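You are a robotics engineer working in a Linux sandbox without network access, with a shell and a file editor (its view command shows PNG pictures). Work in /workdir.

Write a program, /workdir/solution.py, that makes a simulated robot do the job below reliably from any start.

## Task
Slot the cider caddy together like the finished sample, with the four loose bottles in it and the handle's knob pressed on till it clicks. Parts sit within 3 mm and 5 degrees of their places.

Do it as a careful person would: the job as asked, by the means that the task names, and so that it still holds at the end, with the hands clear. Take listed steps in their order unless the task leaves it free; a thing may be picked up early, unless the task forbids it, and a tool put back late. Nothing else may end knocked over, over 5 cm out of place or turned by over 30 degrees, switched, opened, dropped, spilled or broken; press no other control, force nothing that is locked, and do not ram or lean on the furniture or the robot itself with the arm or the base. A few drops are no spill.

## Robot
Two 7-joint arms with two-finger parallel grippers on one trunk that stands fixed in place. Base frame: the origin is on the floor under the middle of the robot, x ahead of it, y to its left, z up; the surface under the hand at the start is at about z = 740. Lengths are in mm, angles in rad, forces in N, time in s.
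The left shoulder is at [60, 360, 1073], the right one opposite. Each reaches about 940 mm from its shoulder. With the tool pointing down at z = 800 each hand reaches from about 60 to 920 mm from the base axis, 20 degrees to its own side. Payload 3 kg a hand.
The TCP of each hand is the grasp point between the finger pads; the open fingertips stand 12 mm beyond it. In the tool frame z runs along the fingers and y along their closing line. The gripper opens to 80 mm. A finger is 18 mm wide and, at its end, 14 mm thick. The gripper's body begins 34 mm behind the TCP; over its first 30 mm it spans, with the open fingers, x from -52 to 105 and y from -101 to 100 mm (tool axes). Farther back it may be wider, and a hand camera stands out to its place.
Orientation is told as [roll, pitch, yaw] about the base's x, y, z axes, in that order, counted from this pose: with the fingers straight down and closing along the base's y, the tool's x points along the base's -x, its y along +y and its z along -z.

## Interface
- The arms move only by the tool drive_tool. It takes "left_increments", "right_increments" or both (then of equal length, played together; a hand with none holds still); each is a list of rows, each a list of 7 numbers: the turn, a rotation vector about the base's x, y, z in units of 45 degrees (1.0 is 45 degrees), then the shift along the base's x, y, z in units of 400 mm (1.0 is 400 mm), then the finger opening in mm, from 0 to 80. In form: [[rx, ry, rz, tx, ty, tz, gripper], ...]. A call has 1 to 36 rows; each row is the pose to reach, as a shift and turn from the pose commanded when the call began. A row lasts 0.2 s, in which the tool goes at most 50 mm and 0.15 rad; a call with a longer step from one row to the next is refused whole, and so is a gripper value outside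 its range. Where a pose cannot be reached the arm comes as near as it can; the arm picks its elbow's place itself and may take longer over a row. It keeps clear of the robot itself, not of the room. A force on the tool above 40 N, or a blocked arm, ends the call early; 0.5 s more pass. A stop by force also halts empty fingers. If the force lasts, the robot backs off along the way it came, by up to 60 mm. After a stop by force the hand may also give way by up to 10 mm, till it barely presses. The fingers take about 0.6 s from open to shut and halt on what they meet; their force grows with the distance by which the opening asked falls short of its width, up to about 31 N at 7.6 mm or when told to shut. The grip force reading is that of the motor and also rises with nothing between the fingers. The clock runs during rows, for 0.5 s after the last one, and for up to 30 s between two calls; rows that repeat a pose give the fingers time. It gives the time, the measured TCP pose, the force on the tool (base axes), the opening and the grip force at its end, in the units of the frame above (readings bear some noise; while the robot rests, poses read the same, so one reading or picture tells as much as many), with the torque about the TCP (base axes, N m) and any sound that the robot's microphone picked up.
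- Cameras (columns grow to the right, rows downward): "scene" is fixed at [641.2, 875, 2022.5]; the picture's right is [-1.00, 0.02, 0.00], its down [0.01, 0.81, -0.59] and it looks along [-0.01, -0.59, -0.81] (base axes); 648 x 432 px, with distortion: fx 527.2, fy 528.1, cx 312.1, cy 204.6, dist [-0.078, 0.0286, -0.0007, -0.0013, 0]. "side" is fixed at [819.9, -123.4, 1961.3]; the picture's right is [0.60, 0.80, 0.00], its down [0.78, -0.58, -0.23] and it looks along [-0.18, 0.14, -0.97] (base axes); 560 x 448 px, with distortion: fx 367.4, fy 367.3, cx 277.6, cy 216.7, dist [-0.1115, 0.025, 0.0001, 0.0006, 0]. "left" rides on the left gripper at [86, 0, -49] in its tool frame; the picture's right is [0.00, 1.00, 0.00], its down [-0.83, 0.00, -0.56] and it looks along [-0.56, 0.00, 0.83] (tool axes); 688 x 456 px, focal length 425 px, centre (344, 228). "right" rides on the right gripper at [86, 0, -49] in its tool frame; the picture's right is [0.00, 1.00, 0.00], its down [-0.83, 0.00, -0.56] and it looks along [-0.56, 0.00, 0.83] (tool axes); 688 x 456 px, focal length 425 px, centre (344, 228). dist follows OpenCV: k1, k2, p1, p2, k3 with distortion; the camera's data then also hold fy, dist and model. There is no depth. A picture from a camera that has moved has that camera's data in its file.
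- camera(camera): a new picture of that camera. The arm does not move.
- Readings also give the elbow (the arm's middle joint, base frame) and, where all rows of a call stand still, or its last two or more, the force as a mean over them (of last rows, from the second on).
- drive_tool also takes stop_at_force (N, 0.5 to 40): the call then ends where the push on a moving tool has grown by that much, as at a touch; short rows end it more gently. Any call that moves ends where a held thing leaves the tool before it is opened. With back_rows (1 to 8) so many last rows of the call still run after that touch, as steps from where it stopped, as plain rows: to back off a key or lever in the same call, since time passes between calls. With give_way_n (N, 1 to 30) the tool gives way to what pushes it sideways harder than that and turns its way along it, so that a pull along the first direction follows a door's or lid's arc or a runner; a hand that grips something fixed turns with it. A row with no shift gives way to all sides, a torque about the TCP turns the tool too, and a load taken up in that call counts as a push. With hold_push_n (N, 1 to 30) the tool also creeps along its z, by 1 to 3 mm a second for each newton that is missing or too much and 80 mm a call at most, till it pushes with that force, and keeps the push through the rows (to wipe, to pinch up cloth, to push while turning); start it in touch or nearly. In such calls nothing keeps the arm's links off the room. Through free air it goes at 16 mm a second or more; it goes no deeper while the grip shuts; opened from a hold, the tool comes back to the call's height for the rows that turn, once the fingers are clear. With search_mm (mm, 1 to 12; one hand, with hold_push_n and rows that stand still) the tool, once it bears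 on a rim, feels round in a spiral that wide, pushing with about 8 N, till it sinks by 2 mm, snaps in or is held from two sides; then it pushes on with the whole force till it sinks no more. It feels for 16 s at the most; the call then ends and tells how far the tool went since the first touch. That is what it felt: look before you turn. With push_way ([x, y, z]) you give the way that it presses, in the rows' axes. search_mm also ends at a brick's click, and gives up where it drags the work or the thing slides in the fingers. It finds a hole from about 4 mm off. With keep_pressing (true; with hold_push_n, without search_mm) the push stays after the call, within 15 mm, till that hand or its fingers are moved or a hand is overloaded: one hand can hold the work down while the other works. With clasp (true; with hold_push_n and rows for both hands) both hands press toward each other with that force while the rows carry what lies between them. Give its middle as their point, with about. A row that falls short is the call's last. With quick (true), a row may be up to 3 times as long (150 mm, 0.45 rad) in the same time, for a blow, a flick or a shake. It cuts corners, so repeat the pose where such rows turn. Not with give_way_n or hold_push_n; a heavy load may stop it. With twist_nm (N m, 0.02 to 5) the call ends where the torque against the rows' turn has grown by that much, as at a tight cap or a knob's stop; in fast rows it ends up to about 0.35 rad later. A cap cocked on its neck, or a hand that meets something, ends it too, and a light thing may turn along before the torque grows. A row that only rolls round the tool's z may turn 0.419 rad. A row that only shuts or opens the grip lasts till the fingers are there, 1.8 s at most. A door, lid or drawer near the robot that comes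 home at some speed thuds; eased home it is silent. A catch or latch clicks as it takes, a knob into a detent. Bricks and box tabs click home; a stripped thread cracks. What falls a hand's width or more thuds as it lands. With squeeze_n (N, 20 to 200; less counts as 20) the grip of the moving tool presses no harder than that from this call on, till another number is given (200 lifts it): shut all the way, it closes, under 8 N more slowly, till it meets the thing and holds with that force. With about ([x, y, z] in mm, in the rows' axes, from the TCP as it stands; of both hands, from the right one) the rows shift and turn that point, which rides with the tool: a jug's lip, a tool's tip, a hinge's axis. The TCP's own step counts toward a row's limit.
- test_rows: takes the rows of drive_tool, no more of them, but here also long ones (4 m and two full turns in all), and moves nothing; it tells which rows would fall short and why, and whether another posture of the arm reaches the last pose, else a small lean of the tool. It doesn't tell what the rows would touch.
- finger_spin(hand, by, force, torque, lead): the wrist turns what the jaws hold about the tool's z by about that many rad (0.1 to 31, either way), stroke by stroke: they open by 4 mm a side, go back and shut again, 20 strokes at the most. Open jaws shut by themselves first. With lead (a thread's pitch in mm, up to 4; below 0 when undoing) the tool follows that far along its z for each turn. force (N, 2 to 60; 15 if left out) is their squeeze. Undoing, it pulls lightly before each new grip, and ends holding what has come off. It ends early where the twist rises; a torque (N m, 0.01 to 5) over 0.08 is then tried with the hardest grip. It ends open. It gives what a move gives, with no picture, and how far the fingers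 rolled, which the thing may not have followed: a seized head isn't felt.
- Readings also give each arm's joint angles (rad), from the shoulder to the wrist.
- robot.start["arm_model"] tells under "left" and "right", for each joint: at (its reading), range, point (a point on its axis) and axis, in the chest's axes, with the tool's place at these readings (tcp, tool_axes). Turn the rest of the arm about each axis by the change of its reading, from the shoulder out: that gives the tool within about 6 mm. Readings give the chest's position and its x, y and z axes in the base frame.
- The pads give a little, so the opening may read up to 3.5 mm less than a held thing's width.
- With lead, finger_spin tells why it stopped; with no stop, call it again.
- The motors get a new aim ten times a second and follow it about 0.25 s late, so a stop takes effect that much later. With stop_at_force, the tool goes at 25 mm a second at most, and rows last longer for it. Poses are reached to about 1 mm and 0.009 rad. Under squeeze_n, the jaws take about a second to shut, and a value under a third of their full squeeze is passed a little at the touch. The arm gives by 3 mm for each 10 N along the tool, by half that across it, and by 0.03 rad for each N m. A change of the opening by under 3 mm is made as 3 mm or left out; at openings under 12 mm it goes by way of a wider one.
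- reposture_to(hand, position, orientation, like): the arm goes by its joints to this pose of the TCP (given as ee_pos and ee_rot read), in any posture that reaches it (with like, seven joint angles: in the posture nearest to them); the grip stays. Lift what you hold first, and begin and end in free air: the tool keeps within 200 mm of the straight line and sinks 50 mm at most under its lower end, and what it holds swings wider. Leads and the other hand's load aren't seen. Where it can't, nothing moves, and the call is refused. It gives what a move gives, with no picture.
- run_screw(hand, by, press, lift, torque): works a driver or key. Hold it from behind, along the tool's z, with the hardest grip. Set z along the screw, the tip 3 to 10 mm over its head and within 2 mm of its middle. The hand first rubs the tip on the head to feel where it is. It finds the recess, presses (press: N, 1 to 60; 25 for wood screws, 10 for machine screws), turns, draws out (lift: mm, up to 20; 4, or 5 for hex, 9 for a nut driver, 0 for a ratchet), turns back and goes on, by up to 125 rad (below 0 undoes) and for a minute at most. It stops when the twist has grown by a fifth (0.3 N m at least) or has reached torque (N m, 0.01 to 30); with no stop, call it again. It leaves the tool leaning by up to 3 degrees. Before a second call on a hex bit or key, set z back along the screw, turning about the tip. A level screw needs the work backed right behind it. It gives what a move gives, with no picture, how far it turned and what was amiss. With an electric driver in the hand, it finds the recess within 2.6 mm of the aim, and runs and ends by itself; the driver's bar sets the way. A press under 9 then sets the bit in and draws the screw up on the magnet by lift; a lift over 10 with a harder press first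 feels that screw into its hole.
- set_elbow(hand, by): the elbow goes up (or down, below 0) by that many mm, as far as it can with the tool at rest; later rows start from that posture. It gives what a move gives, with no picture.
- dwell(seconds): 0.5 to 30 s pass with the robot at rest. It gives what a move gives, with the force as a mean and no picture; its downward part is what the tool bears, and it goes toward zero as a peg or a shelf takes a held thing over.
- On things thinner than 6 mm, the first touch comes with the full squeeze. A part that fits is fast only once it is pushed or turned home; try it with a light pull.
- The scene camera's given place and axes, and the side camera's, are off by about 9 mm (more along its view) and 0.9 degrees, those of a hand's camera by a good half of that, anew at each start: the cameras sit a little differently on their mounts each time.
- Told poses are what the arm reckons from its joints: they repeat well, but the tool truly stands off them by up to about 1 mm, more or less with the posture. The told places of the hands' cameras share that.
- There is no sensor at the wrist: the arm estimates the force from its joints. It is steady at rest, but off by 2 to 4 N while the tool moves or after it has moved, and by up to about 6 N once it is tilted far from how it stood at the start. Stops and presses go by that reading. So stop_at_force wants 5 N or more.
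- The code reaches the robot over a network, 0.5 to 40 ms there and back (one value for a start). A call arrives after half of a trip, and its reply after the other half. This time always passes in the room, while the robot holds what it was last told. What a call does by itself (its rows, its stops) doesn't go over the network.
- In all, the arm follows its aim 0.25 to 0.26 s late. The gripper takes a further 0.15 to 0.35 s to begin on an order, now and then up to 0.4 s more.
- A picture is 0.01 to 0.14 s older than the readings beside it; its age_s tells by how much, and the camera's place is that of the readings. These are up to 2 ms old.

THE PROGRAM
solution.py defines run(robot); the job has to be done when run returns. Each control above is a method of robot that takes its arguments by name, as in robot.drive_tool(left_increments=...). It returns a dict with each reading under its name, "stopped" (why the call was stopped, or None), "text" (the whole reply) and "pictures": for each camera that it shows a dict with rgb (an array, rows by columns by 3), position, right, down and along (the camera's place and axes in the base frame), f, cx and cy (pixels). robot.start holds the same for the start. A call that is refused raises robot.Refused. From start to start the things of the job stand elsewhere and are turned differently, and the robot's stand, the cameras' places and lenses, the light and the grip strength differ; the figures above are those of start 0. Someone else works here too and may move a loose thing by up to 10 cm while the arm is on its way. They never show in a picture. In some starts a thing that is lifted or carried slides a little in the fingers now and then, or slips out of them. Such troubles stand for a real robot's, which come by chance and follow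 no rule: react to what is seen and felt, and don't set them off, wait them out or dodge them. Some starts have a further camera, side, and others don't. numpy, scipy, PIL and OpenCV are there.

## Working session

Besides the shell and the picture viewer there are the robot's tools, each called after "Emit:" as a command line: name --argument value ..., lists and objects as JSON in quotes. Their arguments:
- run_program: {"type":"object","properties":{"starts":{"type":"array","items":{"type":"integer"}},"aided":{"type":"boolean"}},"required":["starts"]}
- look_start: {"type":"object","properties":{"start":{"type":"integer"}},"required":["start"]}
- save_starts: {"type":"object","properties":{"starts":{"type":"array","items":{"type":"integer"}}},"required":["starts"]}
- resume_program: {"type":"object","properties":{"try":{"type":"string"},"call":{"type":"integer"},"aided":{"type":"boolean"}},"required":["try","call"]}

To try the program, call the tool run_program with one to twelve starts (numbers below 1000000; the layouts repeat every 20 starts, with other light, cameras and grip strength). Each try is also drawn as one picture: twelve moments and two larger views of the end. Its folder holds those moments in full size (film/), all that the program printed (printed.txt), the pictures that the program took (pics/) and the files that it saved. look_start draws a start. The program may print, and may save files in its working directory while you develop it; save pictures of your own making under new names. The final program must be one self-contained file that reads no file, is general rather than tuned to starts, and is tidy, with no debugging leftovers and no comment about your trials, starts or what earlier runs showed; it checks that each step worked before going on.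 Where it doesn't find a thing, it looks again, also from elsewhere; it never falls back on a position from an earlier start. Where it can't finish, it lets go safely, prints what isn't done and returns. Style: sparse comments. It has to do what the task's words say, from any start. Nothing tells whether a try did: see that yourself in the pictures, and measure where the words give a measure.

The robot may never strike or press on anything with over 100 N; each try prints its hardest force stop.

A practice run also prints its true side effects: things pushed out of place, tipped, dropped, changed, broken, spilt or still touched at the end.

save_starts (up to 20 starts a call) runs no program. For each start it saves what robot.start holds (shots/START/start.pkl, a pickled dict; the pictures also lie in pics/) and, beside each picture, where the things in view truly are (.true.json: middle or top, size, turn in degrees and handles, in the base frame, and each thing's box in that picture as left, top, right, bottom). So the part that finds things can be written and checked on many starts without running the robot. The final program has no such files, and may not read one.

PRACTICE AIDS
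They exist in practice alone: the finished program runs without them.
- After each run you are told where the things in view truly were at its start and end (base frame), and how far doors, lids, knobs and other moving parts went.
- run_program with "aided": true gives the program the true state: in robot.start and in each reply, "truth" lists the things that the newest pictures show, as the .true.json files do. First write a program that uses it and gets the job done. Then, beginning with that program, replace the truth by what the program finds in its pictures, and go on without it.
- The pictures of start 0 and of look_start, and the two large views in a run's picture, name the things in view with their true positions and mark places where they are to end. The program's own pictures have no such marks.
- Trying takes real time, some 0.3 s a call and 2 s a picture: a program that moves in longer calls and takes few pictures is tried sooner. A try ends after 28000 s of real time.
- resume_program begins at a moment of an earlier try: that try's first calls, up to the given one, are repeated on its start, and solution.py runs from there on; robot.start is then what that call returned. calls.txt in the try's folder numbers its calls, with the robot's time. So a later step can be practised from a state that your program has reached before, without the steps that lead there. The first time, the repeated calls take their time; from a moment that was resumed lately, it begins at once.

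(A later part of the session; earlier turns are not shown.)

```bash
cd /workdir && sed -n 380,745p src/h_job.py
```

```text
    def short(self, seat, thing, step=0 * Z):
        """How far a part still has to go in to get to this offset from its place."""
        return (self.goal(seat)[:3, 3] + step - thing.p) @ self.inward(seat)

    def sits(self, seat):
        shift, degrees = self.error(seat)
        if seat.shape is END and any(s.thing for s in self.seats if s.shape is PEG):
            return True
        return shift < 2.7 and degrees < 4 and (seat.shape is not KNOB or self.clicked)

    def adopt(self, thing):
        """Counts a thing as part of the caddy if it is in an open seat, or well on its way in; returns whether it did."""
        for seat in self.seats:
            if self.laid and seat.shape is thing.shape and not seat.thing:
                T = nearest_twin(thing.shape, thing.T, self.goal(seat))
                short = self.short(seat, thing)
                shift, degrees = gap(shifted(T, short * self.inward(seat)), self.goal(seat))
                if -12 < short < seat.depth and shift < 6 + short / 8 and degrees < 10:
                    seat.thing, seat.corrections, thing.T = thing, 0, T
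                    return True
        return False

    def lay_floor(self):
        """Clears a site for the work and puts the floor there."""
        if self.site is None:
            self.floor = self.loose(FLOOR)[0]
            self.site, self.to_slide = self.choose_site()
        if any(self.shift(thing) for thing in self.crowd(self.site)):
            return
        for stand, goal in self.to_slide.items():
            if norm(stand.p - goal[:3, 3]) < 6 or self.slide(stand, goal):
                del self.to_slide[stand]
            return
        plan = self.plan(self.floor, self.site, UP, limit=20)
        if not self.stands_at(self.site):
            if not plan.arm:
                raise Stuck("no way to move the caddy's floor")
            self.pick(plan)
            return self.set_down(plan.arm, self.site @ plan.put)
        self.floor.T = nearest_twin(FLOOR, self.floor.T, self.site)
        self.laid = True

    def tool_for(self, arm, seat, twin, step):
        return shifted(self.goal(seat) @ twin, step) @ inv(arm.hold)

    def look(self, arm):
        views = [arm.snap(), arm.other.snap()]
        self.watch(arm, views)
        if arm.held.shape is not BOTTLE or arm.held.p[2] > TABLE + 60:
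            self.watch_load(arm, views)

    def watch_seat(self, arm, seat, twin):
        self.send_watcher(arm, self.goal(seat), self.going(self.tool_for(arm, seat, twin, 0 * Z), self.way(seat)))

    def line_up(self, arm, seat, twin, step):
        """Brings the held part to an offset from its place, by what both cameras have just shown."""
        for _ in range(3):
            tool = self.tool_for(arm, seat, twin, step)
            shift, degrees = gap(arm.held.T, tool @ arm.hold)
            arm.settle(tool)
            if shift < 2 and degrees < 1:
                return
            self.look(arm)

    def push_home(self, arm, seat, twin, aside=0 * Z):
        """Takes the held part the last of its way; returns whether it got there."""
        if seat.shape is KNOB:
            return self.press(arm, seat, twin)
        if seat.shape is HANDLE:
            self.back_up(arm, -END_X - 6, -1, 32, self.tool_for(arm, seat, twin, 0 * Z))
        if seat.shape is END and arm.held.p[2] > TABLE + 3:
            arm.feel(-11 * Z, 6, 1.0)
            arm.settle(shifted(arm.T, 0.2 * Z))
        extra, force, near = {END: (2.5, 7, 2.2), HANDLE: (0.0, 14, 2.2)}.get(seat.shape, (1.0, 7, 11))
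        for _ in range(2):
            home = (self.tool_for(arm, seat, twin, aside) - arm.T)[:3, 3] * [1, 1, seat.shape is not END]
            stopped = arm.feel(home + extra * self.inward(seat), force, 2.5)
            self.look(arm)
            short = self.short(seat, arm.held)
            note("pushed", stopped, arm.force, arm.other.force, short)
            if not 2.2 < short < 6:
                break
        if seat.shape is HANDLE:
            self.stand_off(arm.other, -1)
            self.watch_seat(arm, seat, twin)
        return short < near

    def draw_back(self, arm, seat, step):
        """Draws the held part straight back to an offset from its place."""
        arm.feel(self.short(seat, arm.held, step) * self.inward(seat), 10)
        self.look(arm)
        if self.short(seat, arm.held, step) < -6:
            thing = arm.held
            self.let_go(arm)
            raise Lost(thing, "is stuck on its way in")

    def insert(self, arm, seat, twin, station=0):
        """Takes the held part in from a station of its way; where it catches, draws it back and tries a little aside."""
        asides = list(ASIDE)
        self.look(arm)
        self.mind_hold(arm, self.goal(seat) @ twin)
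        while asides:
            aside = self.floor.T[:3, :3] @ np.roll([*asides[0], 0], int(seat.shape in (END, HANDLE, KNOB)))
            self.line_up(arm, seat, twin, self.way(seat)[station] + aside)
            if station == len(seat.way) - 1:
                if self.push_home(arm, seat, twin, aside):
                    return
            else:
                step = self.way(seat)[station + 1]
                arm.feel((self.tool_for(arm, seat, twin, step + aside) - arm.T)[:3, 3], 7)
                self.look(arm)
                if self.short(seat, arm.held, step) < 4:
                    station += 1
                    continue
            note("caught", station)
            asides.pop(0)
            self.draw_back(arm, seat, self.way(seat)[station])
        arm.move(self.tool_for(arm, seat, twin, self.way(seat)[0]), speed=6)
        raise Trouble(f"the {seat.shape.name} does not go in")

    def back_up(self, arm, x, side, opening, last):
        """Sets the other hand's fingers against the caddy on the handle's line, at x from this side; arm will get as far as last."""
        other, out = arm.other, side * self.floor.T[:3, 0]

        def stand(off, yaw):
            return hand_pose(apply(self.floor.T, (x, 0, HOLE_Z)) + (9.3 + off) * out, heading(self.floor.T) + yaw, 0, PAD)

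        tools, their = [stand(0, yaw) for yaw in (0, 180)], (last, arm.chain.solve([last])[0][0])
        q, awkward = other.chain.solve(tools)
        yaw = 180 * np.argmin(awkward + [8 * ramp(other.apart(T, joints, opening, their=their), 40, 0) for T, joints in zip(tools, q)])
        off = next((off for off in range(12, 60, 4) if other.room(stand(off, yaw), self.caddy(), opening) > 6), 12)
        other.travel(shifted(stand(off, yaw), 45 * Z), opening)
        other.move(stand(off, yaw), speed=10)
        self.look(arm)
        other.settle(stand(off, yaw))
        other.feel(-off * out, 10, 2)
        note("backed up", yaw, off, step_between(stand(0, yaw), other.T))

    def stand_off(self, arm, side):
        arm.move(shifted(arm.T, 12 * side * self.floor.T[:3, 0]), speed=4)
        arm.move(shifted(arm.T, 45 * Z), speed=12)

    def squeeze(self, arm, seat):
        """Brings both hands together along the handle, a little at a time, till the knob clicks or the push is too hard."""
        other, inward = arm.other, self.inward(seat)
        line, stand, idle = arm.T[:3, 3], other.T[:3, 3], (other.force - arm.force) @ inward / 2
        for _ in range(70):
            push, yielded = (other.force - arm.force) @ inward / 2 - idle, (other.T[:3, 3] - stand) @ inward
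            astray = np.cross(inward, np.cross(arm.T[:3, 3] - line, inward))
            note("press", round(push, 1), round(yielded, 1), round(self.short(seat, arm.held), 1), astray, arm.force, other.force, arm.width)
            if push > 32 or self.short(seat, arm.held) < -9:
                break
            reply = arm.drive_both(shifted(arm.aim, (1.0 if yielded < 1 else 0.4) * inward - 0.5 * astray),
                                   shifted(other.aim, -np.clip(0.5 * yielded + 0.3 * (push > 2), 0, 1) * inward))
            if clicked(reply):
                return True
        return False

    def press(self, arm, seat, twin):
        """Presses the knob on with the other hand behind the handle, then stands the ends upright; returns whether it clicked."""
        other, inward = arm.other, self.inward(seat)
        self.back_up(arm, seat.anchors[0].T[0, 3], 1, 0, self.tool_for(arm, seat, twin, 0 * Z))
        self.look(arm)
        reply = arm.drive(arm.paced([self.tool_for(arm, seat, twin, -5 * inward)], 2), stop_at_force=8)
        self.clicked = self.clicked or clicked(reply) or (self.short(seat, arm.held) < 9 and self.squeeze(arm, seat))
        arm.drive_both(arm.T, shifted(other.T, 0.5 * inward))
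        self.stand_off(other, 1)
        self.watch_seat(arm, seat, twin)
        if self.clicked:
            self.look(arm)
            note("centre", self.short(seat, arm.held))
            arm.settle(shifted(arm.T, self.short(seat, arm.held) * inward))
            self.back_up(arm, END_X - 6, -1, 32, arm.T)
            self.stand_off(other, -1)
            self.watch_seat(arm, seat, twin)
        return self.clicked

    def leave(self, arm, seat):
        """Lets go of a part in its place and measures how it sits."""
        thing = arm.held
        self.let_go(arm)
        seat.thing, thing.T = thing, self.goal(seat)
        quality = self.watch(arm, [arm.snap(), arm.other.snap()], {thing: 2 * PLAY[thing.shape]})
        if not shows(quality, thing):
            seat.thing = None
            raise Lost(thing)
        note("placed", thing.name, self.error(seat), step_between(self.floor.T @ seat.T, thing.T) * [1, 1, 1, 57, 57, 57])

    def fill(self, seat, plan):
        arm = plan.arm
        note("fill", plan.thing.name, arm.side + "+" * bool(plan.giver), round(plan.cost, 1), plan.grasp.T[:3, 3], plan.grasp.T[:3, 2])
        self.pick(plan)
        arm.travel(self.tool_for(arm, seat, plan.put, self.way(seat)[0]))
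        self.watch_seat(arm, seat, plan.put)
        self.insert(arm, seat, plan.put)
        self.leave(arm, seat)

    def correct(self, seat):
        """Takes hold of a part that sits askew or short of its place and eases it home."""
        thing, far = seat.thing, self.short(seat, seat.thing) > 6
        seat.corrections += 1
        plan = self.plan(thing, self.goal(seat), self.way(seat) if far else [], limit=14, arms=self.arms_for(seat))
        note("correct", thing.name, self.error(seat), plan.cost)
        if not plan.arm:
            return
        self.inspected = 0
        arm, twin = plan.arm, inv(self.goal(seat)) @ nearest_twin(seat.shape, self.goal(seat), thing.T @ plan.taken)
        self.take_hold(plan)
        seat.thing = None
        self.watch_seat(arm, seat, twin)
        self.look(arm)
        back = max(self.short(seat, thing), -3 * self.inward(seat)[2])
        arm.settle(self.tool_for(arm, seat, twin, -back * self.inward(seat)))
        if not self.push_home(arm, seat, twin) and far:
            self.draw_back(arm, seat, self.way(seat)[-1])
            self.insert(arm, seat, twin, len(seat.way) - 1)
        self.leave(arm, seat)

    def inspect(self):
        """Measures every part of the caddy from four sides."""
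        views = self.look_round(self.caddy(), 300, 4)
        self.watch(self.right, views, {t: 2 * PLAY[t.shape] for t in self.caddy() if not self.hidden(t)})
        self.inspected = len(self.caddy())
        note("inspect", *[f"{s.shape.name} {self.error(s)[0]:.1f}/{self.error(s)[1]:.1f}" for s in self.seats if s.thing])

    def make_way(self, plan, in_hand=False):
        return bool(plan.arm) and self.clear(self.sweep(plan, in_hand), plan.thing)

    def serve(self, seat, plan):
        if plan.arm:
            self.fill(seat, plan)
        return bool(plan.arm)

    def work_on(self, seat):
        """Fills a seat, else makes room for that or brings a part within better reach; returns whether anything was done."""
        parts, goal, way = self.loose(seat.shape), self.goal(seat), self.way(seat)

        def handover(ignored):
            return min((self.plan_handover(t, goal, way, ignored, arms=self.arms_for(seat)) for t in parts), key=lambda plan: plan.cost)

        if self.serve(seat, self.plan_seat(seat)) or self.make_way(self.plan_seat(seat, self.small())):
            return True
        onwards = self.onwards(seat)
        return bool(onwards) and (
            self.make_way(onwards[0], in_hand=True)
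            or (seat.shape not in BOARDS and any(self.regrasp(t, onwards) for t in parts))
            or self.serve(seat, self.plan_seat(seat, leeway=6)) or self.serve(seat, handover(()))
            or (seat.shape in BOARDS and any(self.regrasp(t, onwards) for t in parts))
            or any(self.regrasp(t, onwards, both_hands=True) for t in parts)
            or any(self.make_way(plan) for t in parts for arm in self.arms for plan in self.takes(arm, t, self.small())[:1])
            or self.serve(seat, self.plan_seat(seat, leeway=20)) or any(self.drag(t) for t in parts))

    def advance(self):
        """Does the next step; returns False when none is left."""
        if not self.laid:
            self.lay_floor()
            return True
        seats, self.site = self.open_seats(), self.floor.T
        if (not seats or seats[0].shape is HANDLE) and self.inspected != len(self.caddy()):
            self.inspect()
        for seat in self.seats:
            if seat.thing and seat.corrections < 2 and not self.sits(seat):
                self.correct(seat)
                return True
        if seats and not any(self.work_on(seat) for seat in seats):
            raise Stuck(f"no way to bring the {seats[0].shape.name} to its place")
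        return bool(seats)

    def put_away(self, arm):
        """Puts down what an arm holds, wherever there is room."""
        thing, arm.grasp = arm.held, Grasp(inv(arm.hold), arm.grasp.width)
        arm.feel(40 * Z, 10, 5)
        self.park(arm.other)
        for lie in lies(thing.shape):
            for spot in self.spots(thing, lie, [Thing(WORK, self.site)]):
                twin = self.putting(arm, arm.grasp, thing.shape, spot, UP, arm.obstacles())[1]
                if twin is not None:
                    with suppress(NoWay):
                        return self.set_down(arm, spot @ twin)
        raise Stuck(f"no place to put the {thing.name} down")

    def free_hands(self):
        """Empties the hands and lifts them clear."""
        for arm in sorted(self.arms, key=lambda arm: bool(arm.held)):
            if arm.held and not self.adopt(arm.held):
                self.put_away(arm)
            elif arm.opening == 0 and arm.width > 3:
                arm.held = None
                arm.grip(min(arm.width + 14, 80))
            if arm.T[2, 3] < TABLE + 260:
                arm.feel(-50 * arm.T[:3, 2], 10, 5)
                arm.feel(Z * max(1, TABLE + 260 - arm.T[2, 3]), 10, 5)

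    def recover(self):
        """Frees the hands and finds what is missing, and whatever that has knocked."""
        self.free_hands()
        sought = []
        while self.missing:
            thing, point = self.missing[0], self.missing[0].middle
            for seat in self.seats:
                seat.thing = None if seat.thing is thing else seat.thing
            views = self.find_caddy() if thing is self.floor and len(self.caddy()) > 1 else self.find_again(thing)
            self.adopt(thing)
            sought.append(self.missing.pop(0))
            self.missing += [t for t in self.review(point, views) if t not in sought + self.missing]

    def learn_from(self, trouble):
        """Notes what has to be sought, and shuns a grasp that has failed."""
        plan, self.attempt = self.attempt, None
        if isinstance(trouble, Lost) and trouble.thing not in self.missing:
            self.missing.append(trouble.thing)
        if plan and not (isinstance(trouble, Slipped) and plan.grasp in GRASPS[plan.thing.shape]):
            self.misses.update([(plan.thing, plan.arm), (plan.thing, plan.arm, plan.grasp)])

    def build(self):
        troubled, setbacks = False, 0
        for _ in range(90):
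            try:
                if troubled or self.missing:
                    self.recover()
                troubled, self.attempt, self.known_takes = False, None, {}
                if not self.advance():
                    return
            except Trouble as trouble:
                print(f"Setback: {trouble}.")
                note("TROUBLE", trouble)
                self.learn_from(trouble)
                troubled, setbacks = True, setbacks + 1
                if setbacks > 20:
                    break
        raise Stuck("too many setbacks")

    def withdraw(self):
        """Lets go of what is still held, on whatever lies below, and takes both hands clear."""
        with suppress(Trouble, Stuck):
            self.free_hands()
        for arm in self.arms:
            with suppress(Trouble):
                if arm.held:
                    arm.feel(Z * (TABLE - arm.T[2, 3]), 6)
                    self.let_go(arm)
        for arm in self.arms:
            with suppress(Trouble):
                self.park(arm)

    def report(self):
        for seat in self.seats:
            if not seat.thing:
                print(f"Not done: one {seat.shape.name} is not in the caddy.")
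            elif np.any(np.array(self.error(seat)) > (3, 5)):
                print(f"Not done: one {seat.shape.name} sits %.1f mm and %.1f degrees off its place." % self.error(seat))
        print("The knob clicked home." if self.clicked else "Not done: the knob has not clicked home.")


def run(robot):
    job = Job(robot)
    try:
        job.survey()
        job.build()
    except (Trouble, Stuck) as reason:
        print(f"Cannot go on: {reason}.")
    job.withdraw()
    job.report()
```

```bash
cd /workdir && cat src/e_arm.py
```

```text
# ---------------------------------------------------------------- arms

class Trouble(Exception):
    """A step did not go as planned."""


class NoWay(Trouble):
    """An arm cannot get there; nothing has moved."""


class Lost(Trouble):
    """A thing is not where it was thought to be."""

    def __init__(self, thing, what="is not where it was"):
        super().__init__(f"the {thing.name} {what}")
        self.thing = thing


class Slipped(Lost):
    def __init__(self, thing):
        super().__init__(thing, "slipped out of the fingers")


def hand_pose(p, yaw=0.0, pitch=0.0, pad=0.0):
    """Fingers down at p, turned by yaw and then tipped so that they point ahead by pitch."""
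    return at(*p, yaw) @ spin(Y, -pitch) @ pose(R=DOWN) @ at(z=-pad)


def viewpoint(target, yaw, elevation, distance):
    T = hand_pose((0, 0, 0), yaw, 55.8 - elevation)
    return shifted(T, np.asarray(target) - apply(T @ LENS, Z * distance))


def yaw_of(T):
    """The turn about the vertical, apart from any lean."""
    R = T[:3, :3] @ DOWN
    return np.degrees(np.arctan2(R[1, 0] - R[0, 1], R[0, 0] + R[1, 1]))


def between(a, b, limit=40.0):
    """The gap between two things, looked at no farther than limit."""
    if norm(a.middle - b.middle) - a.shape.radius - b.shape.radius > limit:
        return limit
    for one, other in ((a, b), (b, a)):
        points = apply(inv(other.T) @ one.T, one.shape.hull)
        points = points[np.all((points > other.shape.low - limit) & (points < other.shape.high + limit), 1)]
        if len(points):
            limit = min(limit, other.shape.distance(points).min())
        if limit <= 0:
            break
    return limit


class Chain:
    """An arm's kinematics; the robot leans toward the posture EASY, each joint by its WEIGHT."""
    EASY, WEIGHT = np.array([-0.6, 0, 0, 2.0, -0.4, 1.4, 0.15]), np.array([1.4, 0, 1.7, 0.3, 1.1, 0.3, 0.8])
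    BALLS = np.array([90, 90, 80, 68, 62, 62, 62, 54, 56])

    def __init__(self, model, chest, sign):
        self.sign = sign
        self.zero, self.range = np.array(model["at"]), np.array(model["range"])
        self.points, self.axes = apply(chest, model["point"]), unit(np.array(model["axis"]) @ chest[:3, :3].T)
        self.tool = chest @ pose(model["tcp"], np.array(model["tool_axes"]).T)
        self.shoulder = self.points[0]
        self.K = np.array([np.cross(np.eye(3), axis) for axis in self.axes])

    def forward(self, q):
        R, t = np.tile(np.eye(3), (len(q), 1, 1)), np.zeros((len(q), 3))
        points, axes = [], []
        for K, point, axis, angle in zip(self.K, self.points, self.axes, (q - self.zero).T):
            points.append(R @ point + t)
            axes.append(R @ axis)
            R = R @ (np.eye(3) + np.sin(angle)[:, None, None] * K + (1 - np.cos(angle))[:, None, None] * (K @ K))
            t = points[-1] - R @ point
        return R @ self.tool[:3, :3], R @ self.tool[:3, 3] + t, np.stack(points, 1), np.stack(axes, 1)

    def bearing(self, T):
        wrist = apply(T, -207 * Z) - self.shoulder
        return np.degrees(np.arctan2(wrist[1], wrist[0]))

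    def twist(self, T):
        """The hand's yaw, counted so that it stays within the last joint's range."""
        middle = self.bearing(T) - 45 * self.sign
        return middle + wrap(yaw_of(T) - middle)

    def solve(self, poses):
        """Elbow-up joint angles for each pose, and how awkward they are (inf: out of reach)."""
        poses = np.array(poses)
        q = np.array([[-self.sign * rad(self.bearing(T)), 0.3, 0, 1.8, 0, 1.0, self.sign * rad(self.twist(T) - self.bearing(T))]
                      for T in poses])
        for pull in [1e-3] * 18 + [0] * 2:
            R, p, points, axes = self.forward(q)
            error = np.c_[(poses[:, :3, 3] - p) / 300, Rotation.from_matrix(poses[:, :3, :3] @ R.transpose(0, 2, 1)).as_rotvec()]
            J = np.concatenate([np.cross(axes, p[:, None] - points) / 300, axes], 2)
            H = J @ J.transpose(0, 2, 1) + np.diag(self.WEIGHT + 0.7) * 1e-3
            b = J @ error[..., None] - (pull * self.WEIGHT * (q - self.EASY))[..., None]
            step = np.linalg.solve(H, b)[..., 0]
            q += step * np.minimum(1, 0.5 / np.maximum(np.abs(step).max(1, keepdims=True), 1e-9))
            q[:, 3] = np.maximum(q[:, 3], 0.6)
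        spare = np.minimum(q - self.range[:, 0], self.range[:, 1] - q).min(1)
        awkward = 2 * ramp(spare, 0.7, 0.1) + 2 * ramp(q[:, 3], 1.3, 0.8) + 2 * ramp(q[:, 5], 0.45, 0) + ramp(np.abs(q[:, 4]), 1.2, 2.4)
        return q, np.where((norm(error, axis=1) < 0.01) & (spare > 0.1) & (q[:, 3] > 0.78), awkward, np.inf)

    def links(self, q):
        """Centres of the BALLS that cover the forearm, its side plate and the wrist."""
        R, p, points, axes = (part[0] for part in self.forward(q[None]))
        forearm = np.linspace(points[3], points[4], 6)
        return np.r_[forearm, [points[4] + 76 * axes[5], forearm[3:5].mean(0) + 72 * axes[5], p - 225 * R[:, 2]]]


class Arm:
    def __init__(self, robot, side, things):
        self.robot, self.side, self.things = robot, side, things
        self.sign = 1 if side == "left" else -1
        start = robot.start
        self.chain = Chain(start["arm_model"][side], pose(start["chest position"], np.array(start["chest axes"]).T), self.sign)
        self.mount, self.other = Mount(), None
        self.held = self.hold = self.first_hold = self.grasp = None
        self.opening = 80.0
        self.read(start)
        self.aim = self.T
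        self.home = hand_pose((290, 610 * self.sign, 1130))

    def read(self, reply):
        if self.side + "_ee_pos" in reply:
            self.T = pose(reply[self.side + "_ee_pos"], Rotation.from_euler("xyz", reply[self.side + "_ee_rot"]).as_matrix() @ DOWN)
            self.force, self.width = np.array(reply[self.side + "_force"]), reply[self.side + "_width"]
            self.q = np.array(reply[self.side + "_joint angles"])
            if self.held:
                self.held.T = self.T @ self.hold

    def call(self, control, **arguments):
        try:
            reply = getattr(self.robot, control)(**arguments)
        except self.robot.Refused as refusal:
            raise Trouble(f"the robot refused a move: {refusal}")
        for arm in (self, self.other):
            arm.read(reply)
        for arm in (self, self.other):
            if arm.held and (arm.width < arm.grasp.width - 6 or f"({arm.side} hand): the held thing left" in reply["text"]):
                thing, arm.held = arm.held, None
                self.aim, self.other.aim = self.T, self.other.T
                raise Slipped(thing)
        return reply

    def rows(self, poses):
        rows, last = [], np.zeros(3)
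        for T in poses:
            v = turn_of(T[:3, :3] @ self.aim[:3, :3].T)
            last = min(v, v - 2 * np.pi * unit(v), key=lambda w: norm(w - last))
            rows.append([*(last / (np.pi / 4)).tolist(), *((T - self.aim)[:3, 3] / 400).tolist(), float(self.opening)])
        return rows

    def drive(self, poses, **options):
        """Plays poses as rows; returns the last reply."""
        while True:
            count = next((k for k, T in enumerate(poses[:36]) if gap(self.aim, T)[1] > 150), 36)
            reply = self.call("drive_tool", **{self.side + "_increments": self.rows(poses[:count])}, **options)
            self.aim, poses = trued(poses[:count][-1]), poses[count:]
            if reply["stopped"] or gap(self.aim, self.T)[0] > 12:
                self.aim, poses = self.T, []
            if not poses:
                return reply

    def drive_both(self, mine, theirs):
        goals = {self: mine, self.other: theirs}
        reply = self.call("drive_tool", **{arm.side + "_increments": arm.rows([T] * 3) for arm, T in goals.items()})
        for arm, T in goals.items():
            arm.aim = arm.T if reply["stopped"] else T
        return reply

    def line(self, A, B, mm, degrees):
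        """Poses from A to B; the hand turns the way that its last joint allows."""
        yaws = [self.chain.twist(T) for T in (A, B)]
        if abs(wrap(yaws[1] - yaws[0])) < 20:
            yaws[1] = yaws[0] + wrap(yaws[1] - yaws[0])
        a, b = (pose(T[:3, 3], turn(-Z * rad(yaw)) @ T[:3, :3]) for T, yaw in zip((A, B), yaws))
        count = int(max(gap(a, b)[0] / mm, (gap(a, b)[1] + abs(yaws[1] - yaws[0])) / degrees)) + 1
        shares = np.arange(1, count + 1) / count
        steps = [blend(a, b, s) for s in shares]
        return [pose(T[:3, 3], turn(Z * rad(np.interp(s, (0, 1), yaws))) @ T[:3, :3]) for T, s in zip(steps, shares)]

    def paced(self, waypoints, speed):
        """Rows through the waypoints at speed (mm a row), easing in and out of each."""
        picks = []
        for A, B in zip((self.aim, *waypoints), waypoints):
            fine, k, stride = self.line(A, B, speed / 8, min(speed / 5, 8.0) / 8), -1, 0
            while k < len(fine) - 1:
                stride = max(1, min(8, stride + 2, (len(fine) - k) // 2))
                k += stride
                picks.append(fine[k])
        return picks

    def move(self, *waypoints, speed=36.0, opening=None):
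        self.opening = self.opening if opening is None else opening
        reply = self.drive(self.paced(waypoints, speed))
        off = gap(self.T, waypoints[-1])
        if reply["stopped"] or off[0] > 4 or off[1] > 2:
            self.aim = self.T
            raise Trouble(f"the {self.side} arm was stopped: {reply['stopped'] or 'out of reach'}")
        self.aim = blend(self.aim, self.T, 0.25)

    def settle(self, T):
        self.move(T, speed=12)
        for _ in range(2):
            shift, degrees = gap(self.T, T)
            if shift < 0.5 and degrees < 0.3:
                break
            self.drive([pose(self.aim[:3, 3] + (T - self.T)[:3, 3], T[:3, :3] @ self.T[:3, :3].T @ self.aim[:3, :3])])

    def feel(self, by, force=6.0, speed=4.0):
        """Goes straight on till something pushes back; returns whether it did."""
        count = int(norm(by) / speed) + 1
        return bool(self.drive([shifted(self.aim, by * k / count) for k in range(1, count + 1)], stop_at_force=force)["stopped"])

    def grip(self, opening):
        self.opening = opening
        self.drive([self.aim] * 2)

    def take(self, thing, hold, grasp):
        self.held, self.grasp = thing, grasp
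        self.hold = self.first_hold = trued(hold)
        thing.T = self.T @ hold

    def release(self):
        self.held = None
        self.grip(self.grasp.release)

    def snap(self):
        picture = self.robot.camera(camera=self.side)["pictures"][self.side]
        return View(picture, self.T, self.mount, fingers(BLIND, self.T, self.width) + self.other.body()[:3])

    def body(self, T=None, width=None, load=None):
        """The hand, and what it holds (load: shape and its pose in the tool frame), as things."""
        T, width = self.T if T is None else T, self.width if width is None else width
        if load is None and self.held:
            load = self.held.shape, self.hold
        return [Thing(PALM, T)] + fingers(FINGER, T, width) + ([Thing(load[0], T @ load[1])] if load else [])

    def room(self, T, things, width=None, load=None, q=None, limit=30.0):
        """The least gap between the arm at T and the things or the table."""
        for part in self.body(T, width, load):
            limit = min(limit, part.lowest - TABLE)
            for thing in things:
                limit = between(part, thing, limit)
                if limit <= 0:
                    return limit
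        if q is not None:
            balls = self.chain.links(q)
            near = [t for t in things if (norm(balls - t.middle, axis=1) - Chain.BALLS).min() < t.shape.radius + limit]
            limit = min(limit, *((gaps - Chain.BALLS).min() for gaps in [balls[:, 2] - TABLE] + [t.distance(balls) for t in near]))
        return limit

    def apart(self, T, q, width=None, load=None, their=None):
        """The least gap between the arm at T and the other arm, as it stands or at their (pose, joint angles)."""
        their_T, their_q = their or (self.other.T, self.other.q)
        mine, theirs = self.body(T, width, load), self.other.body(their_T)
        my_balls, their_balls = self.chain.links(q), self.other.chain.links(their_q)
        gaps = [(norm(my_balls[:, None] - their_balls, axis=2) - Chain.BALLS[:, None] - Chain.BALLS).min()]
        gaps += [(part.distance(balls) - Chain.BALLS).min() for parts, balls in ((mine, their_balls), (theirs, my_balls)) for part in parts]
        return min(gaps + [between(a, b, 60) for a in mine for b in theirs])

    def obstacles(self, but=()):
        return [t for t in self.things if t not in (self.held, self.other.held, *but)]

    def reaches(self, poses):
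        """Asks the robot whether the arm can follow these poses from where it stands."""
        picks = np.unique(np.linspace(0, len(poses) - 1, 30).round().astype(int))
        try:
            reply = self.robot.test_rows(**{self.side + "_increments": self.rows([poses[k] for k in picks])})
        except self.robot.Refused:
            return True
        return "fall short" not in reply["text"]

    def stepping_stones(self, goal):
        """Poses by way of which the hand may get from where it is to the goal."""
        stones, heights = [], (820, 860, 900, 940, 980, 1020, 1060, 1120, 1190)[0 if self.held else 2:]
        for end in (self.T, goal):
            inward = unit((self.chain.shoulder - end[:3, 3]) * [1, 1, 0])
            for T in (end, end @ at(z=-70)):
                stones += [T] + [shifted(T, Z * (z - T[2, 3])) for z in heights if z > T[2, 3] + 20]
            stones += [hand_pose(end[:3, 3] * [1, 1, 0] + inward * by + Z * z, self.chain.twist(end)) for by in (0, 120) for z in heights[::-2]]
        for share, x, z in itertools.product((0.25, 0.75), (420, 600), heights[::-2]):
            y, yaw = (1 - share) * np.array([self.T[1, 3], self.chain.twist(self.T)]) + share * np.array([goal[1, 3], self.chain.twist(goal)])
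            stones.append(hand_pose((x, y, z), yaw))
        return [T for T in stones if T is not self.T and T is not goal]

    def route(self, goal, width, narrow):
        """Waypoints to the goal; narrow (mm) is how far from its ends the way may stay as tight as they are."""
        things = self.obstacles()
        nodes = [self.T, goal] + self.stepping_stones(goal)
        q, awkward = self.chain.solve(nodes)
        ends = [(T, self.room(T, things, width, q=joints), self.apart(T, joints, width)) for T, joints in zip(nodes[:2], q)]

        def clear(T, joints):
            extra = [0.11 * max(0, np.dot(gap(T, end), (1, 2.5)) - narrow) - 2 for end, _, _ in ends]
            room, apart = (min(wish, *(end[k] + e for end, e in zip(ends, extra))) for k, wish in ((1, 22), (2, 45)))
            return self.room(T, things, width, q=joints, limit=room + 1) >= room and self.apart(T, joints, width) >= apart

        def passable(A, B):
            path = self.line(A, B, 18, 7)
            q, awkward = self.chain.solve(path)
            return np.isfinite(awkward[2 * (A is self.T):]).all() and all(clear(path[k], q[k]) for k in np.argsort([T[2, 3] for T in path]))

        if not np.isfinite(awkward[1]):
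            return None
        nodes = nodes[:2] + [T for T, joints, a in zip(nodes[2:], q[2:], awkward[2:]) if np.isfinite(a) and clear(T, joints)]
        points, yaws = np.array([T[:3, 3] for T in nodes]), np.array([self.chain.twist(T) for T in nodes])
        leans = np.array([turn(-Z * rad(yaw)) @ T[:3, 2] for T, yaw in zip(nodes, yaws)])
        lowest = np.array([min(part.lowest for part in self.body(T, width)) for T in nodes]) - TABLE
        ways = points[:, None] - points
        cost = 60 + norm(ways, axis=2) + np.abs(yaws[:, None] - yaws) + 250 * norm(leans[:, None] - leans, axis=2)
        cost *= 1 + bool(self.held) * (lowest[:, None] + lowest) / 200
        checked, refusals = set(), 0
        for attempt in range(200):
            too_low = np.minimum(lowest[:, None], lowest) < max(2 * attempt - 120, 0 if self.held else 145)
            previous, chain = dijkstra(cost + 5 * norm(ways[..., :2], axis=2) * too_low, indices=0, return_predecessors=True)[1], [1]
            while chain[0] > 0:
                chain.insert(0, previous[chain[0]])
            if chain[0] < 0:
                break
            legs = list(zip(chain, chain[1:]))
            for leg in legs:
                if leg not in checked and not passable(nodes[leg[0]], nodes[leg[1]]):
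                    cost[leg] = np.inf
                    break
                checked.add(leg)
            else:
                if self.reaches([T for i, j in legs for T in self.line(nodes[i], nodes[j], 18, 7)]):
                    return [nodes[k] for k in chain[1:]]
                cost[max(legs, key=lambda leg: cost[leg])] = np.inf
                refusals += 1
                if refusals > 5:
                    break

    def strayed(self):
        return np.abs(self.q - self.chain.solve([self.T])[0][0]).max() > 0.7

    def raise_elbow(self):
        self.call("set_elbow", hand=self.side, by=150)
        self.aim = self.T

    def travel(self, goal, opening=None):
        """Goes to a pose in free air by a clear way."""
        width = self.width if self.held or opening is None else max(self.width, opening)
        remedies = [self.raise_elbow] + [self.park] * (goal is not self.home)
        while not (route := next(filter(None, (self.route(goal, width, narrow) for narrow in (0, 110, 260))), None)):
            if not (remedies and self.strayed()):
                raise NoWay(f"no clear way for the {self.side} arm")
            remedies.pop(0)()
        self.move(*route, speed=30 if self.held else 44, opening=opening)

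    def park(self):
        if gap(self.T, self.home)[0] > 10:
            self.travel(self.home)
        if self.strayed():
            with suppress(Trouble):
                self.call("reposture_to", hand=self.side, position=self.home[:3, 3].tolist(), orientation=[0.0, 0.0, 0.0],
                          like=self.chain.solve([self.home])[0][0].tolist())
            self.aim = self.T
```

```bash
cd /workdir && cat src/f_bench.py src/d_search.py
```

```text
# ---------------------------------------------------------------- the table and what stands on it

ASSEMBLED = (
    [(FLOOR, at())] + [(END, at(s * END_X, 0, 0, 90)) for s in (1, -1)] + [(RAIL, at(0, s * RAIL_Y, RAIL_Z)) for s in (1, -1)]
    + [(LOWER, at(z=BOARD_TOP)), (UPPER, at(z=BOARD_TOP, yaw=90))] + [(PEG, at(s * PEG_X, 0, 3, 90)) for s in (1, -1)]
    + [(BOTTLE, at(s * CELL, t * CELL, BOARD_TOP)) for s in (1, -1) for t in (1, -1)]
    + [(HANDLE, at(END_X + 22, 0, HOLE_Z) @ spin(Y, -90)), (KNOB, at(-END_X - 6.1, 0, HOLE_Z) @ spin(Y, -90))])
STOPS = [((560, 450), 0, 75, 480), ((660, 430), 60, 58, 500), ((820, 470), 0, 55, 520), ((760, 430), -70, 62, 500),
         ((900, 220), -25, 62, 470), ((820, 60), -15, 55, 520), ((560, 60), 0, 75, 480), ((620, 0), -90, 55, 500),
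         ((500, 250), -165, 66, 480)]
MORE_STOPS = [((520, 480), 110, 65, 470), ((640, 560), 30, 70, 470), ((880, 420), 15, 70, 430), ((760, 250), 0, 80, 450),
              ((540, 250), -60, 70, 460)]
FIXED = spread(0.01, 0.01)
SLACK = spread(0.5, 0.05)


def racked(divider):
    return [(RACK, at()), (divider, at(0, -55, 8)), (RAIL, at(z=8)), (END, at(0, 55, 8))]


def merit(quality, things):
    """The share of these things' outlines that was found; thin evidence counts for less."""
    return sum(quality[t][0] * quality[t][1] for t in things) / (sum(quality[t][1] for t in things) + 12)


class Bench:
    def __init__(self, robot):
        self.things = []
        self.arms = self.left, self.right = Arm(robot, "left", self.things), Arm(robot, "right", self.things)
        self.left.other, self.right.other = self.right, self.left
        self.sample, self.outline = [], None

    def loose(self, shape):
        return [t for t in self.things if t.shape is shape and t not in self.sample]

    def tour(self, stops):
        views = []
        for arm in self.arms:
            arm.other.park()
            for (x, y), yaw, elevation, distance in stops:
                try:
                    arm.travel(viewpoint((x, y * arm.sign, TABLE), yaw * arm.sign, elevation, distance), 80)
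                except NoWay:
                    continue
                views.append(arm.snap())
            arm.park()
        return views

    def best_match(self, templates, views, area=ROOM, count=3, but=()):
        """Searches for the templates; returns (merit, things) of the likeliest place."""
        known = [t for t in self.things if t not in but]
        places = [(score, template, T) for template in templates for score, T in search(template, views, known, area, count)]
        places.sort(key=lambda place: -place[0])
        best = 0.0, 0.0, []
        for score, template, T in places[:count]:
            if score < places[0][0] - 0.2:
                break
            for yaw in (0, 90) if template.parts[0][0] is PEG else (0,):
                things = [Thing(shape, T @ at(yaw=yaw) @ local) for shape, local in template.parts]
                seen = [t for t in things if len(things) < 5 or t.shape in (END, RAIL)]
                quality = fit({t: template.play for t in seen}, views, known + things, (12, 7, 4, 2), [(things, T, RESTING)])
                if not any(a.shape is b.shape and norm(a.middle - b.middle) < 20 for a in things for b in known):
                    best = max(best, (merit(quality, seen) + score, merit(quality, seen), things), key=lambda b: b[0])
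        return best[1:]

    def calibrate(self, views, reaches):
        things = [t for shape in (FLOOR, END, RAIL, HOLDER) for t in self.loose(shape)]
        free = {t: RESTING if t.shape in (FLOOR, HOLDER) else spread(3, 2, 0.5) for t in things}
        return fit(free, views, self.things, reaches, mounts=[arm.mount for arm in self.arms], slack={v: SLACK for v in views})

    def survey(self):
        """Finds every part, and learns from them how the two cameras sit."""
        for arm in self.arms:
            arm.move(shifted(arm.T, Z * max(0, 1100 - arm.T[2, 3])))
        views = self.tour(STOPS)
        spare = [MORE_STOPS]
        places = search(Template([(FLOOR, at())], lowest=20), views, [])
        self.things += [Thing(FLOOR, T) for _, T in places[:1]]
        if not self.things or merit(self.calibrate(views, (18, 12, 8, 5, 3, 2)), self.things) < 0.5:
            raise Trouble("the caddy's floor was not found")
        self.sample = self.best_match([Template(ASSEMBLED, lowest=40)], views)[1]
        self.things += self.sample
        wanted = [("rack", [Template(racked(divider), 360, 16, spread(1, 1.5, 0.3))]) for divider in (LOWER, UPPER)]
        wanted += [("peg holder", [Template([(HOLDER, at())], lowest=12)]),
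                   ("handle", [Template([(REST, at()), (HANDLE, at(93.5, 0, 24) @ spin(Y, -90))], 360, 18, spread(2, 1, 2))])]
        wanted += [(shape.name, [standing(shape)]) for shape in (BOTTLE,) * 4 + (PEG, PEG, KNOB)]
        for name, templates in wanted:
            share, things = self.best_match(templates, views)
            if share < 0.4 and spare:
                views += self.tour(spare.pop())
                share, things = self.best_match(templates, views)
            if share < 0.3:
                raise Trouble(f"a {name} was not found")
            self.things += things
        self.sort_dividers(views)
        self.outline = table_outline(views, self.things)
        for arm in self.arms:
            close = []
            for _ in range(3):
                close.append(self.glance(arm, self.loose(FLOOR), 230, unlike=close))
            views += close
            arm.park()
        self.calibrate(views, (4, 2, 2))

    def sort_dividers(self, views):
        """Tells the two dividers apart by where their slots open."""
        pair = self.loose(LOWER) + self.loose(UPPER)
        shares = []
        for divider in pair:
            trials = [Thing(shape, divider.T) for shape in (LOWER, UPPER)]
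            others = [t for t in self.things if t is not divider]
            lower, upper = (fit({t: spread(1, 1)}, views, others, (2,))[t][0] for t in trials)
            shares.append(lower - upper)
        for divider, shape in zip(pair if shares[0] > shares[1] else pair[::-1], (LOWER, UPPER)):
            divider.shape = shape

    def outlooks(self, arm, focus, distance, facing=None, unlike=(), keep_off=()):
        """Tool poses from which this arm's camera shows the things in focus well, the best first."""
        points = np.concatenate([apply(t.T, t.shape.hull[::max(1, len(t.shape.hull) // 24)]) for t in focus])
        target = (points.min(0) + points.max(0)) / 2
        poses = [viewpoint(target, yaw, elevation, distance * farther)
                 for yaw in range(-180, 180, 20) for elevation in (32, 46, 60, 76) for farther in (1, 1.3, 1.7)]
        q, cost = arm.chain.solve(poses)
        for k, T in enumerate(poses):
            eye = T @ LENS
            cost[k] += 1.5 * (norm(eye[:3, 3] - target) / distance - 1) + gap(arm.T, T)[0] / 1000 + abs(arm.chain.twist(T) - arm.chain.twist(arm.T)) / 300
            cost[k] += sum(4 * ramp(eye[:3, 2] @ view.T[:3, 2], 0.4, 1) for view in unlike)
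            cost[k] += 0 if facing is None else 2.5 * (1 - abs(eye[:3, 2] @ facing))
        things = [t for t in self.things if t is not arm.held]
        others = [t for t in things if t not in focus] + arm.other.body()[:3]
        good = []
        for k in np.argsort(cost)[:np.isfinite(cost).sum()]:
            if len(good) > 2 and cost[k] > sorted(good)[2][0]:
                break
            eye = Eye(poses[k], arm.mount, fingers(BLIND, poses[k], 80))
            seen = np.mean(eye.inside(eye.project(points), 10) & (eye.first(points, others + eye.hands, 3)[0] < 0))
            if len(good) > 2 and cost[k] + 6 * (1 - seen) > sorted(good)[2][0]:
                continue
            if (seen > 0.3 and arm.room(poses[k], things, 80, q=q[k], limit=36) > 35 and arm.apart(poses[k], q[k], 80) > 50
                    and all(arm.apart(poses[k], q[k], 80, their=state) > 50 for state in keep_off)):
                good.append((cost[k] + 6 * (1 - seen), k))
        return [poses[k] for _, k in sorted(good)]

    def approach(self, arm, focus, distance, **wishes):
        for T in self.outlooks(arm, focus, distance, **wishes):
            try:
                return arm.travel(T, 80)
            except NoWay:
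                continue
        raise NoWay(f"the {arm.side} camera cannot get a view of the {focus[0].name}")

    def glance(self, arm, focus, distance, **wishes):
        self.approach(arm, focus, distance, **wishes)
        return arm.snap()


# ---------------------------------------------------------------- searching

ROOM = (370, 1120), (-680, 680)
RESTING = spread(15, 0.3, 0.5, 8)


class Template:
    """Points in and round some parts (shape, pose) as they rest, sorted by height and colour."""

    def __init__(self, parts, period=180, lowest=2.0, play=spread(0.01, 0.01)):
        self.parts, self.period, self.play = parts, period, play
        things = [Thing(shape, T) for shape, T in parts]
        points = np.concatenate([apply(t.T, t.shape.hull) for t in things])
        low, high = points.min(0), points.max(0)
        self.reach = norm(points[:, :2], axis=1).max() + 15
        self.layers = []
        random = np.random.default_rng(0)
        foot = max(low[2] + 2, lowest)
        for z in np.linspace(foot, high[2] - 2.5, int(np.clip((high[2] - foot) / 6, 2, 7))):
            grid = np.stack(np.meshgrid(*(np.arange(low[k] - 12, high[k] + 12, 1.5) for k in (0, 1)), [z]), -1).reshape(-1, 3)
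            solids = [(solid.colour, solid.distance(apply(inv(t.T), grid))) for t in things for solid in t.shape.solids]
            nearest = np.min([d for _, d in solids], 0)
            for colour in {c for c, _ in solids}:
                own = np.min([d for c, d in solids if c == colour], 0)
                inner, outer = grid[(own < -1) & (own > -14), :2], grid[(own < 11) & (nearest > 5), :2]
                if len(inner) > 8:
                    self.layers.append((z, colour, *(random.permutation(p)[:40] for p in (inner, outer))))


def standing(shape):
    return Template([(shape, at())], 0 if shape.round else 180, {BOTTLE: 80, PEG: 20, FLOOR: 20}.get(shape, 6))


def unexplained(views, known):
    return [~view.cover(list(known) + view.hands, 2) for view in views]


def level_to_picture(view, xs, ys, z):
    """The homography from the cells of a level plane to the pixels of a view."""
    plane = np.array([[xs[1] - xs[0], 0, xs[0]], [0, ys[1] - ys[0], ys[0]], [0, 0, z], [0, 0, 1]])
    K = np.array([[view.f[0], 0, view.centre[0]], [0, view.f[1], view.centre[1]], [0, 0, 1]])
    return K @ (inv(view.T) @ plane)[:3]


def evidence(views, masks, z, colour, xs, ys):
    """How much the views agree that this colour lies at each cell of a level plane."""
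    sums = np.zeros((len(ys), len(xs), 2), np.float32)
    for view, free in zip(views, masks):
        H = level_to_picture(view, xs, ys, z)
        votes = cv2.merge([(view.shade(colour) - view.shade(GREY)) * free, free.astype(np.float32)])
        ahead = H[2, 0] * np.arange(len(xs)) + H[2, 1] * np.arange(len(ys))[:, None] + H[2, 2] > 30
        sums += ahead[..., None] * cv2.warpPerspective(votes, H, (len(xs), len(ys)), flags=cv2.INTER_LINEAR | cv2.WARP_INVERSE_MAP)
    return sums[..., 0] / (sums[..., 1] + 0.5)


def search(template, views, known, area=ROOM, count=4, cell=3.0):
    """The likeliest places (score, pose on the table) of a template, leaving out what the known things explain."""
    rim = int(template.reach / cell) + 1
    xs, ys = (np.arange(low - rim * cell, high + rim * cell, cell) for low, high in area)
    free = unexplained(views, known)
    maps = [evidence(views, free, TABLE + z, colour, xs, ys) for z, colour, _, _ in template.layers]
    rows, columns = len(ys) - 2 * rim, len(xs) - 2 * rim
    best, best_yaw = np.full((rows, columns), -9, np.float32), np.zeros((rows, columns))
    for yaw in np.arange(0, template.period or 1, np.clip(500 / template.reach, 4, 15)):
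        R, score = at(yaw=yaw)[:2, :2], np.zeros((rows, columns), np.float32)
        for layer, (_, _, inner, outer) in zip(maps, template.layers):
            for points, weight in ((inner, 1.0), (outer, -0.4)):
                part = np.zeros_like(score)
                for i, j in np.round(points @ R.T / cell).astype(int) + rim:
                    part += layer[j:j + rows, i:i + columns]
                score += part * np.float32(weight / max(len(points), 1) / len(maps))
        best_yaw[score > best] = yaw
        best = np.maximum(best, score)
    peaks = np.argwhere((best == ndimage.maximum_filter(best, 11)) & (best > 0.1))
    peaks = sorted(peaks, key=lambda cell_: -best[tuple(cell_)])[:count]
    return [(best[j, i], at(xs[i + rim], ys[j + rim], TABLE, best_yaw[j, i])) for j, i in peaks]


def table_outline(views, known):
    """The table top as a convex polygon."""
    xs, ys = np.arange(300, 1300, 4.0), np.arange(-800, 800, 4.0)
    grey = evidence(views, unexplained(views, known), TABLE, GOLD, xs, ys) < -0.45
    labels, _ = ndimage.label(ndimage.binary_opening(grey, iterations=4))
    rows, columns = np.nonzero(labels == np.argmax(np.bincount(labels.ravel())[1:]) + 1)
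    return cv2.convexHull(np.c_[xs[columns], ys[rows]].astype(np.float32))[:, 0]


def inset(outline, points):
    """How far points lie inside the table's edge."""
    inward = unit(np.roll(outline, -1, 0) - outline)[:, ::-1] * [-1, 1]
    inward *= np.sign(np.sum((outline.mean(0) - outline) * inward, 1))[:, None]
    return (points[..., :2] @ inward.T - np.sum(outline * inward, 1)).min(-1)


# ---------------------------------------------------------------- finding a part that lies anyhow

def twins(shape):
    """The turns that leave a part looking the same."""
    return [at(yaw=yaw) for yaw in range(0, 360, 15 if shape.round else 180)]


def nearest_twin(shape, T, like):
    """The same pose of a part, labelled so that it is turned as little as possible from like."""
    D = inv(T) @ like
    yaw = np.degrees(np.arctan2(D[1, 0] - D[0, 1], D[0, 0] + D[1, 1]))
    return T @ at(yaw=yaw if shape.round else 180 * round(yaw / 180))


def swing(a, b):
    """The least turn that takes the direction a to b."""
    axis = np.cross(unit(a), unit(b))
    return turn(unit(axis) * np.arctan2(norm(axis), unit(a) @ unit(b)))


def laid(shape, T, height=0.0):
    return shifted(T, Z * (height - apply(T, shape.points)[:, 2].min()))


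def lies(shape):
    """The ways in which a part may come to rest on the table, the proper one first."""
    flat = spin(X, 90)
    turns = {FLOOR: [at()], HANDLE: [spin(X, 92)], BOTTLE: [at(), flat], KNOB: [at(), flat, spin(X, 180)],
             PEG: [at(), flat, spin(Y, 90), spin(X, 180)]}.get(shape, [at(), flat])
    return [laid(shape, shifted(T, -apply(T, shape.middle))) for T in turns]


def settled(shape, T):
    """The nearest pose in which a part lies plainly on the table, if T is near one."""
    up = T[2, :3]
    rests = [(lie @ twin)[2, :3] for lie in lies(shape) for twin in twins(shape)]
    rest = max(rests, key=lambda rest: rest @ up)
    R = swing(T[:3, :3] @ rest, Z) @ T[:3, :3]
    result = laid(shape, pose(apply(T, shape.middle) - R @ shape.middle, R), TABLE)
    return result if rest @ up > np.cos(rad(12)) and abs(apply(result, shape.middle)[2] - apply(T, shape.middle)[2]) < 4 else None


def levelled(shape, T):
    """The same pose of a round part, labelled so that its y is level."""
    return T @ at(yaw=np.degrees(np.arctan2(T[2, 1], T[2, 0]))) if shape.round else T


def backdrop(view, known, outline):
    """For each pixel the depth of what is known to be there, and the colours that this may have."""
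    pixels = np.stack(np.meshgrid(*(np.arange(1, n, 3) for n in view.size)), -1)
    eye, rays, things = view.T[:3, 3], view.rays(pixels).reshape(-1, 3), known + view.hands
    depth = (TABLE - eye[2]) / np.minimum(rays[:, 2], -0.1)
    ends = eye + rays * depth[:, None]
    index, share = view.first(ends, things, 0)
    palette = [[any(solid.colour in (c, BLACK) for solid in t.shape.solids) for c in range(6)] for t in things] + [[False] * 6]
    colours = np.array(palette)[index] | ((index < 0) & (inset(outline, ends) < 8))[:, None]
    layers = [cv2.dilate(layer.reshape(pixels.shape[:2]).astype(np.float32), None) for layer in (-depth * share, *colours.T)]
    layers = [cv2.resize(layer, tuple(view.size), interpolation=cv2.INTER_NEAREST) for layer in layers]
    return -layers[0], layers[1:]


class Clues:
    """How much the views speak for something unknown of each colour, at each cell of the space over an area."""
    CELL, LEVELS = 3.0, 80

    def __init__(self, colours, views, known, outline, area):
        xs, ys = (np.arange(*span, self.CELL, dtype=np.float32) for span in area)
        self.colours, self.low = colours, np.array([xs[0], ys[0], TABLE - self.CELL / 2])
        self.votes = np.full((len(colours), self.LEVELS, len(ys), len(xs)), -1, np.float32)
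        images = []
        for view in views:
            depth, expected = backdrop(view, known, outline)
            images.append(cv2.merge([depth] + [view.shade(c) * (1.7 - 0.8 * expected[c]) - 0.7 for c in colours]))
        for k in range(1, self.LEVELS - 1):
            total, count = 0, 0.7
            for view, image in zip(views, images):
                H = level_to_picture(view, xs, ys, self.low[2] + k * self.CELL)
                layer = cv2.warpPerspective(image, H, (len(xs), len(ys)), flags=cv2.INTER_NEAREST | cv2.WARP_INVERSE_MAP)
                depth = H[2, 0] * np.arange(len(xs)) + H[2, 1] * np.arange(len(ys))[:, None] + H[2, 2]
                seen = ((depth > 30) & (depth < layer[..., 0] + 2))[..., None]
                total, count = total + layer[..., 1:] * seen, count + seen
            self.votes[:, k] = np.moveaxis(total / count, -1, 0)

    def at(self, colours, points):
        cells = ((points - self.low) / self.CELL).T[::-1]
        planes = np.searchsorted(self.colours, colours)
        return np.array([ndimage.map_coordinates(self.votes[c], cells[:, k], order=1, mode="nearest") for k, c in enumerate(planes)]).T

    def likely_poses(self, shape, hunches, count=8, swarm=2400):
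        """The hunches (poses) with their scores, and poses that fit the clues, found by letting a swarm of guesses climb."""
        random = np.random.default_rng(0)
        outward = unit(shape.n1 + shape.n2)
        inner, outer = shape.points - 3 * outward, shape.points + 7 * outward
        own, free = (random.permutation(np.flatnonzero(ok))[:n] for ok, n in ((shape.distance(inner) < -1, 60), (shape.distance(outer) > 5, 30)))
        points, colours = np.r_[inner[own], outer[free]] - shape.middle, shape.colours[np.r_[own, free]]

        def score(R, p):
            votes = self.at(colours, points @ R.transpose(0, 2, 1) + p[:, None])
            return votes[:, :len(own)].mean(1) - 0.3 * votes[:, len(own):].clip(0).mean(1)

        given = [(score(T[None, :3, :3], apply(T, shape.middle)[None])[0], T) for T in hunches]
        main = self.votes[self.colours.index(np.bincount(colours).argmax())]
        cells = np.argwhere(main > 0.05)
        if not len(cells):
            return given
        odds = main[tuple(cells.T)].astype(float) ** 4
        starts = self.low + self.CELL * random.choice(cells, swarm, p=odds / odds.sum())[:, ::-1]
        rests = np.array(lies(shape))[random.integers(len(lies(shape)), size=swarm)]
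        R = Rotation.from_rotvec(random.uniform(0, 2 * np.pi, (swarm, 1)) * Z).as_matrix() @ rests[:, :3, :3]
        R[::3] = Rotation.from_quat(random.normal(size=(len(R[::3]), 4))).as_matrix()
        p = starts - (R @ points[random.integers(len(own), size=swarm), :, None])[..., 0]
        p[1::3, 2] = TABLE + (rests[:, 2, 3] + rests[:, 2, :3] @ shape.middle)[1::3]
        scores = score(R, p)
        for stride in np.geomspace(4 + shape.radius / 5, 1, 90):
            step = random.normal(size=(swarm, 6)) * stride * (random.random((swarm, 6)) < 0.5)
            tried = Rotation.from_rotvec(step[:, 3:] / shape.radius * 1.5).as_matrix() @ R, p + step[:, :3]
            new = score(*tried)
            better = new > scores
            R[better], p[better], scores[better] = tried[0][better], tried[1][better], new[better]
        found = []
        for k in np.argsort(-scores)[:swarm // 4]:
            T = pose(p[k] - R[k] @ shape.middle, R[k])
            if len(found) < count and all(np.any(np.array(gap(nearest_twin(shape, T, other), other)) > (10, 20)) for _, other in found):
                found.append((scores[k], T))
        return given + found
```

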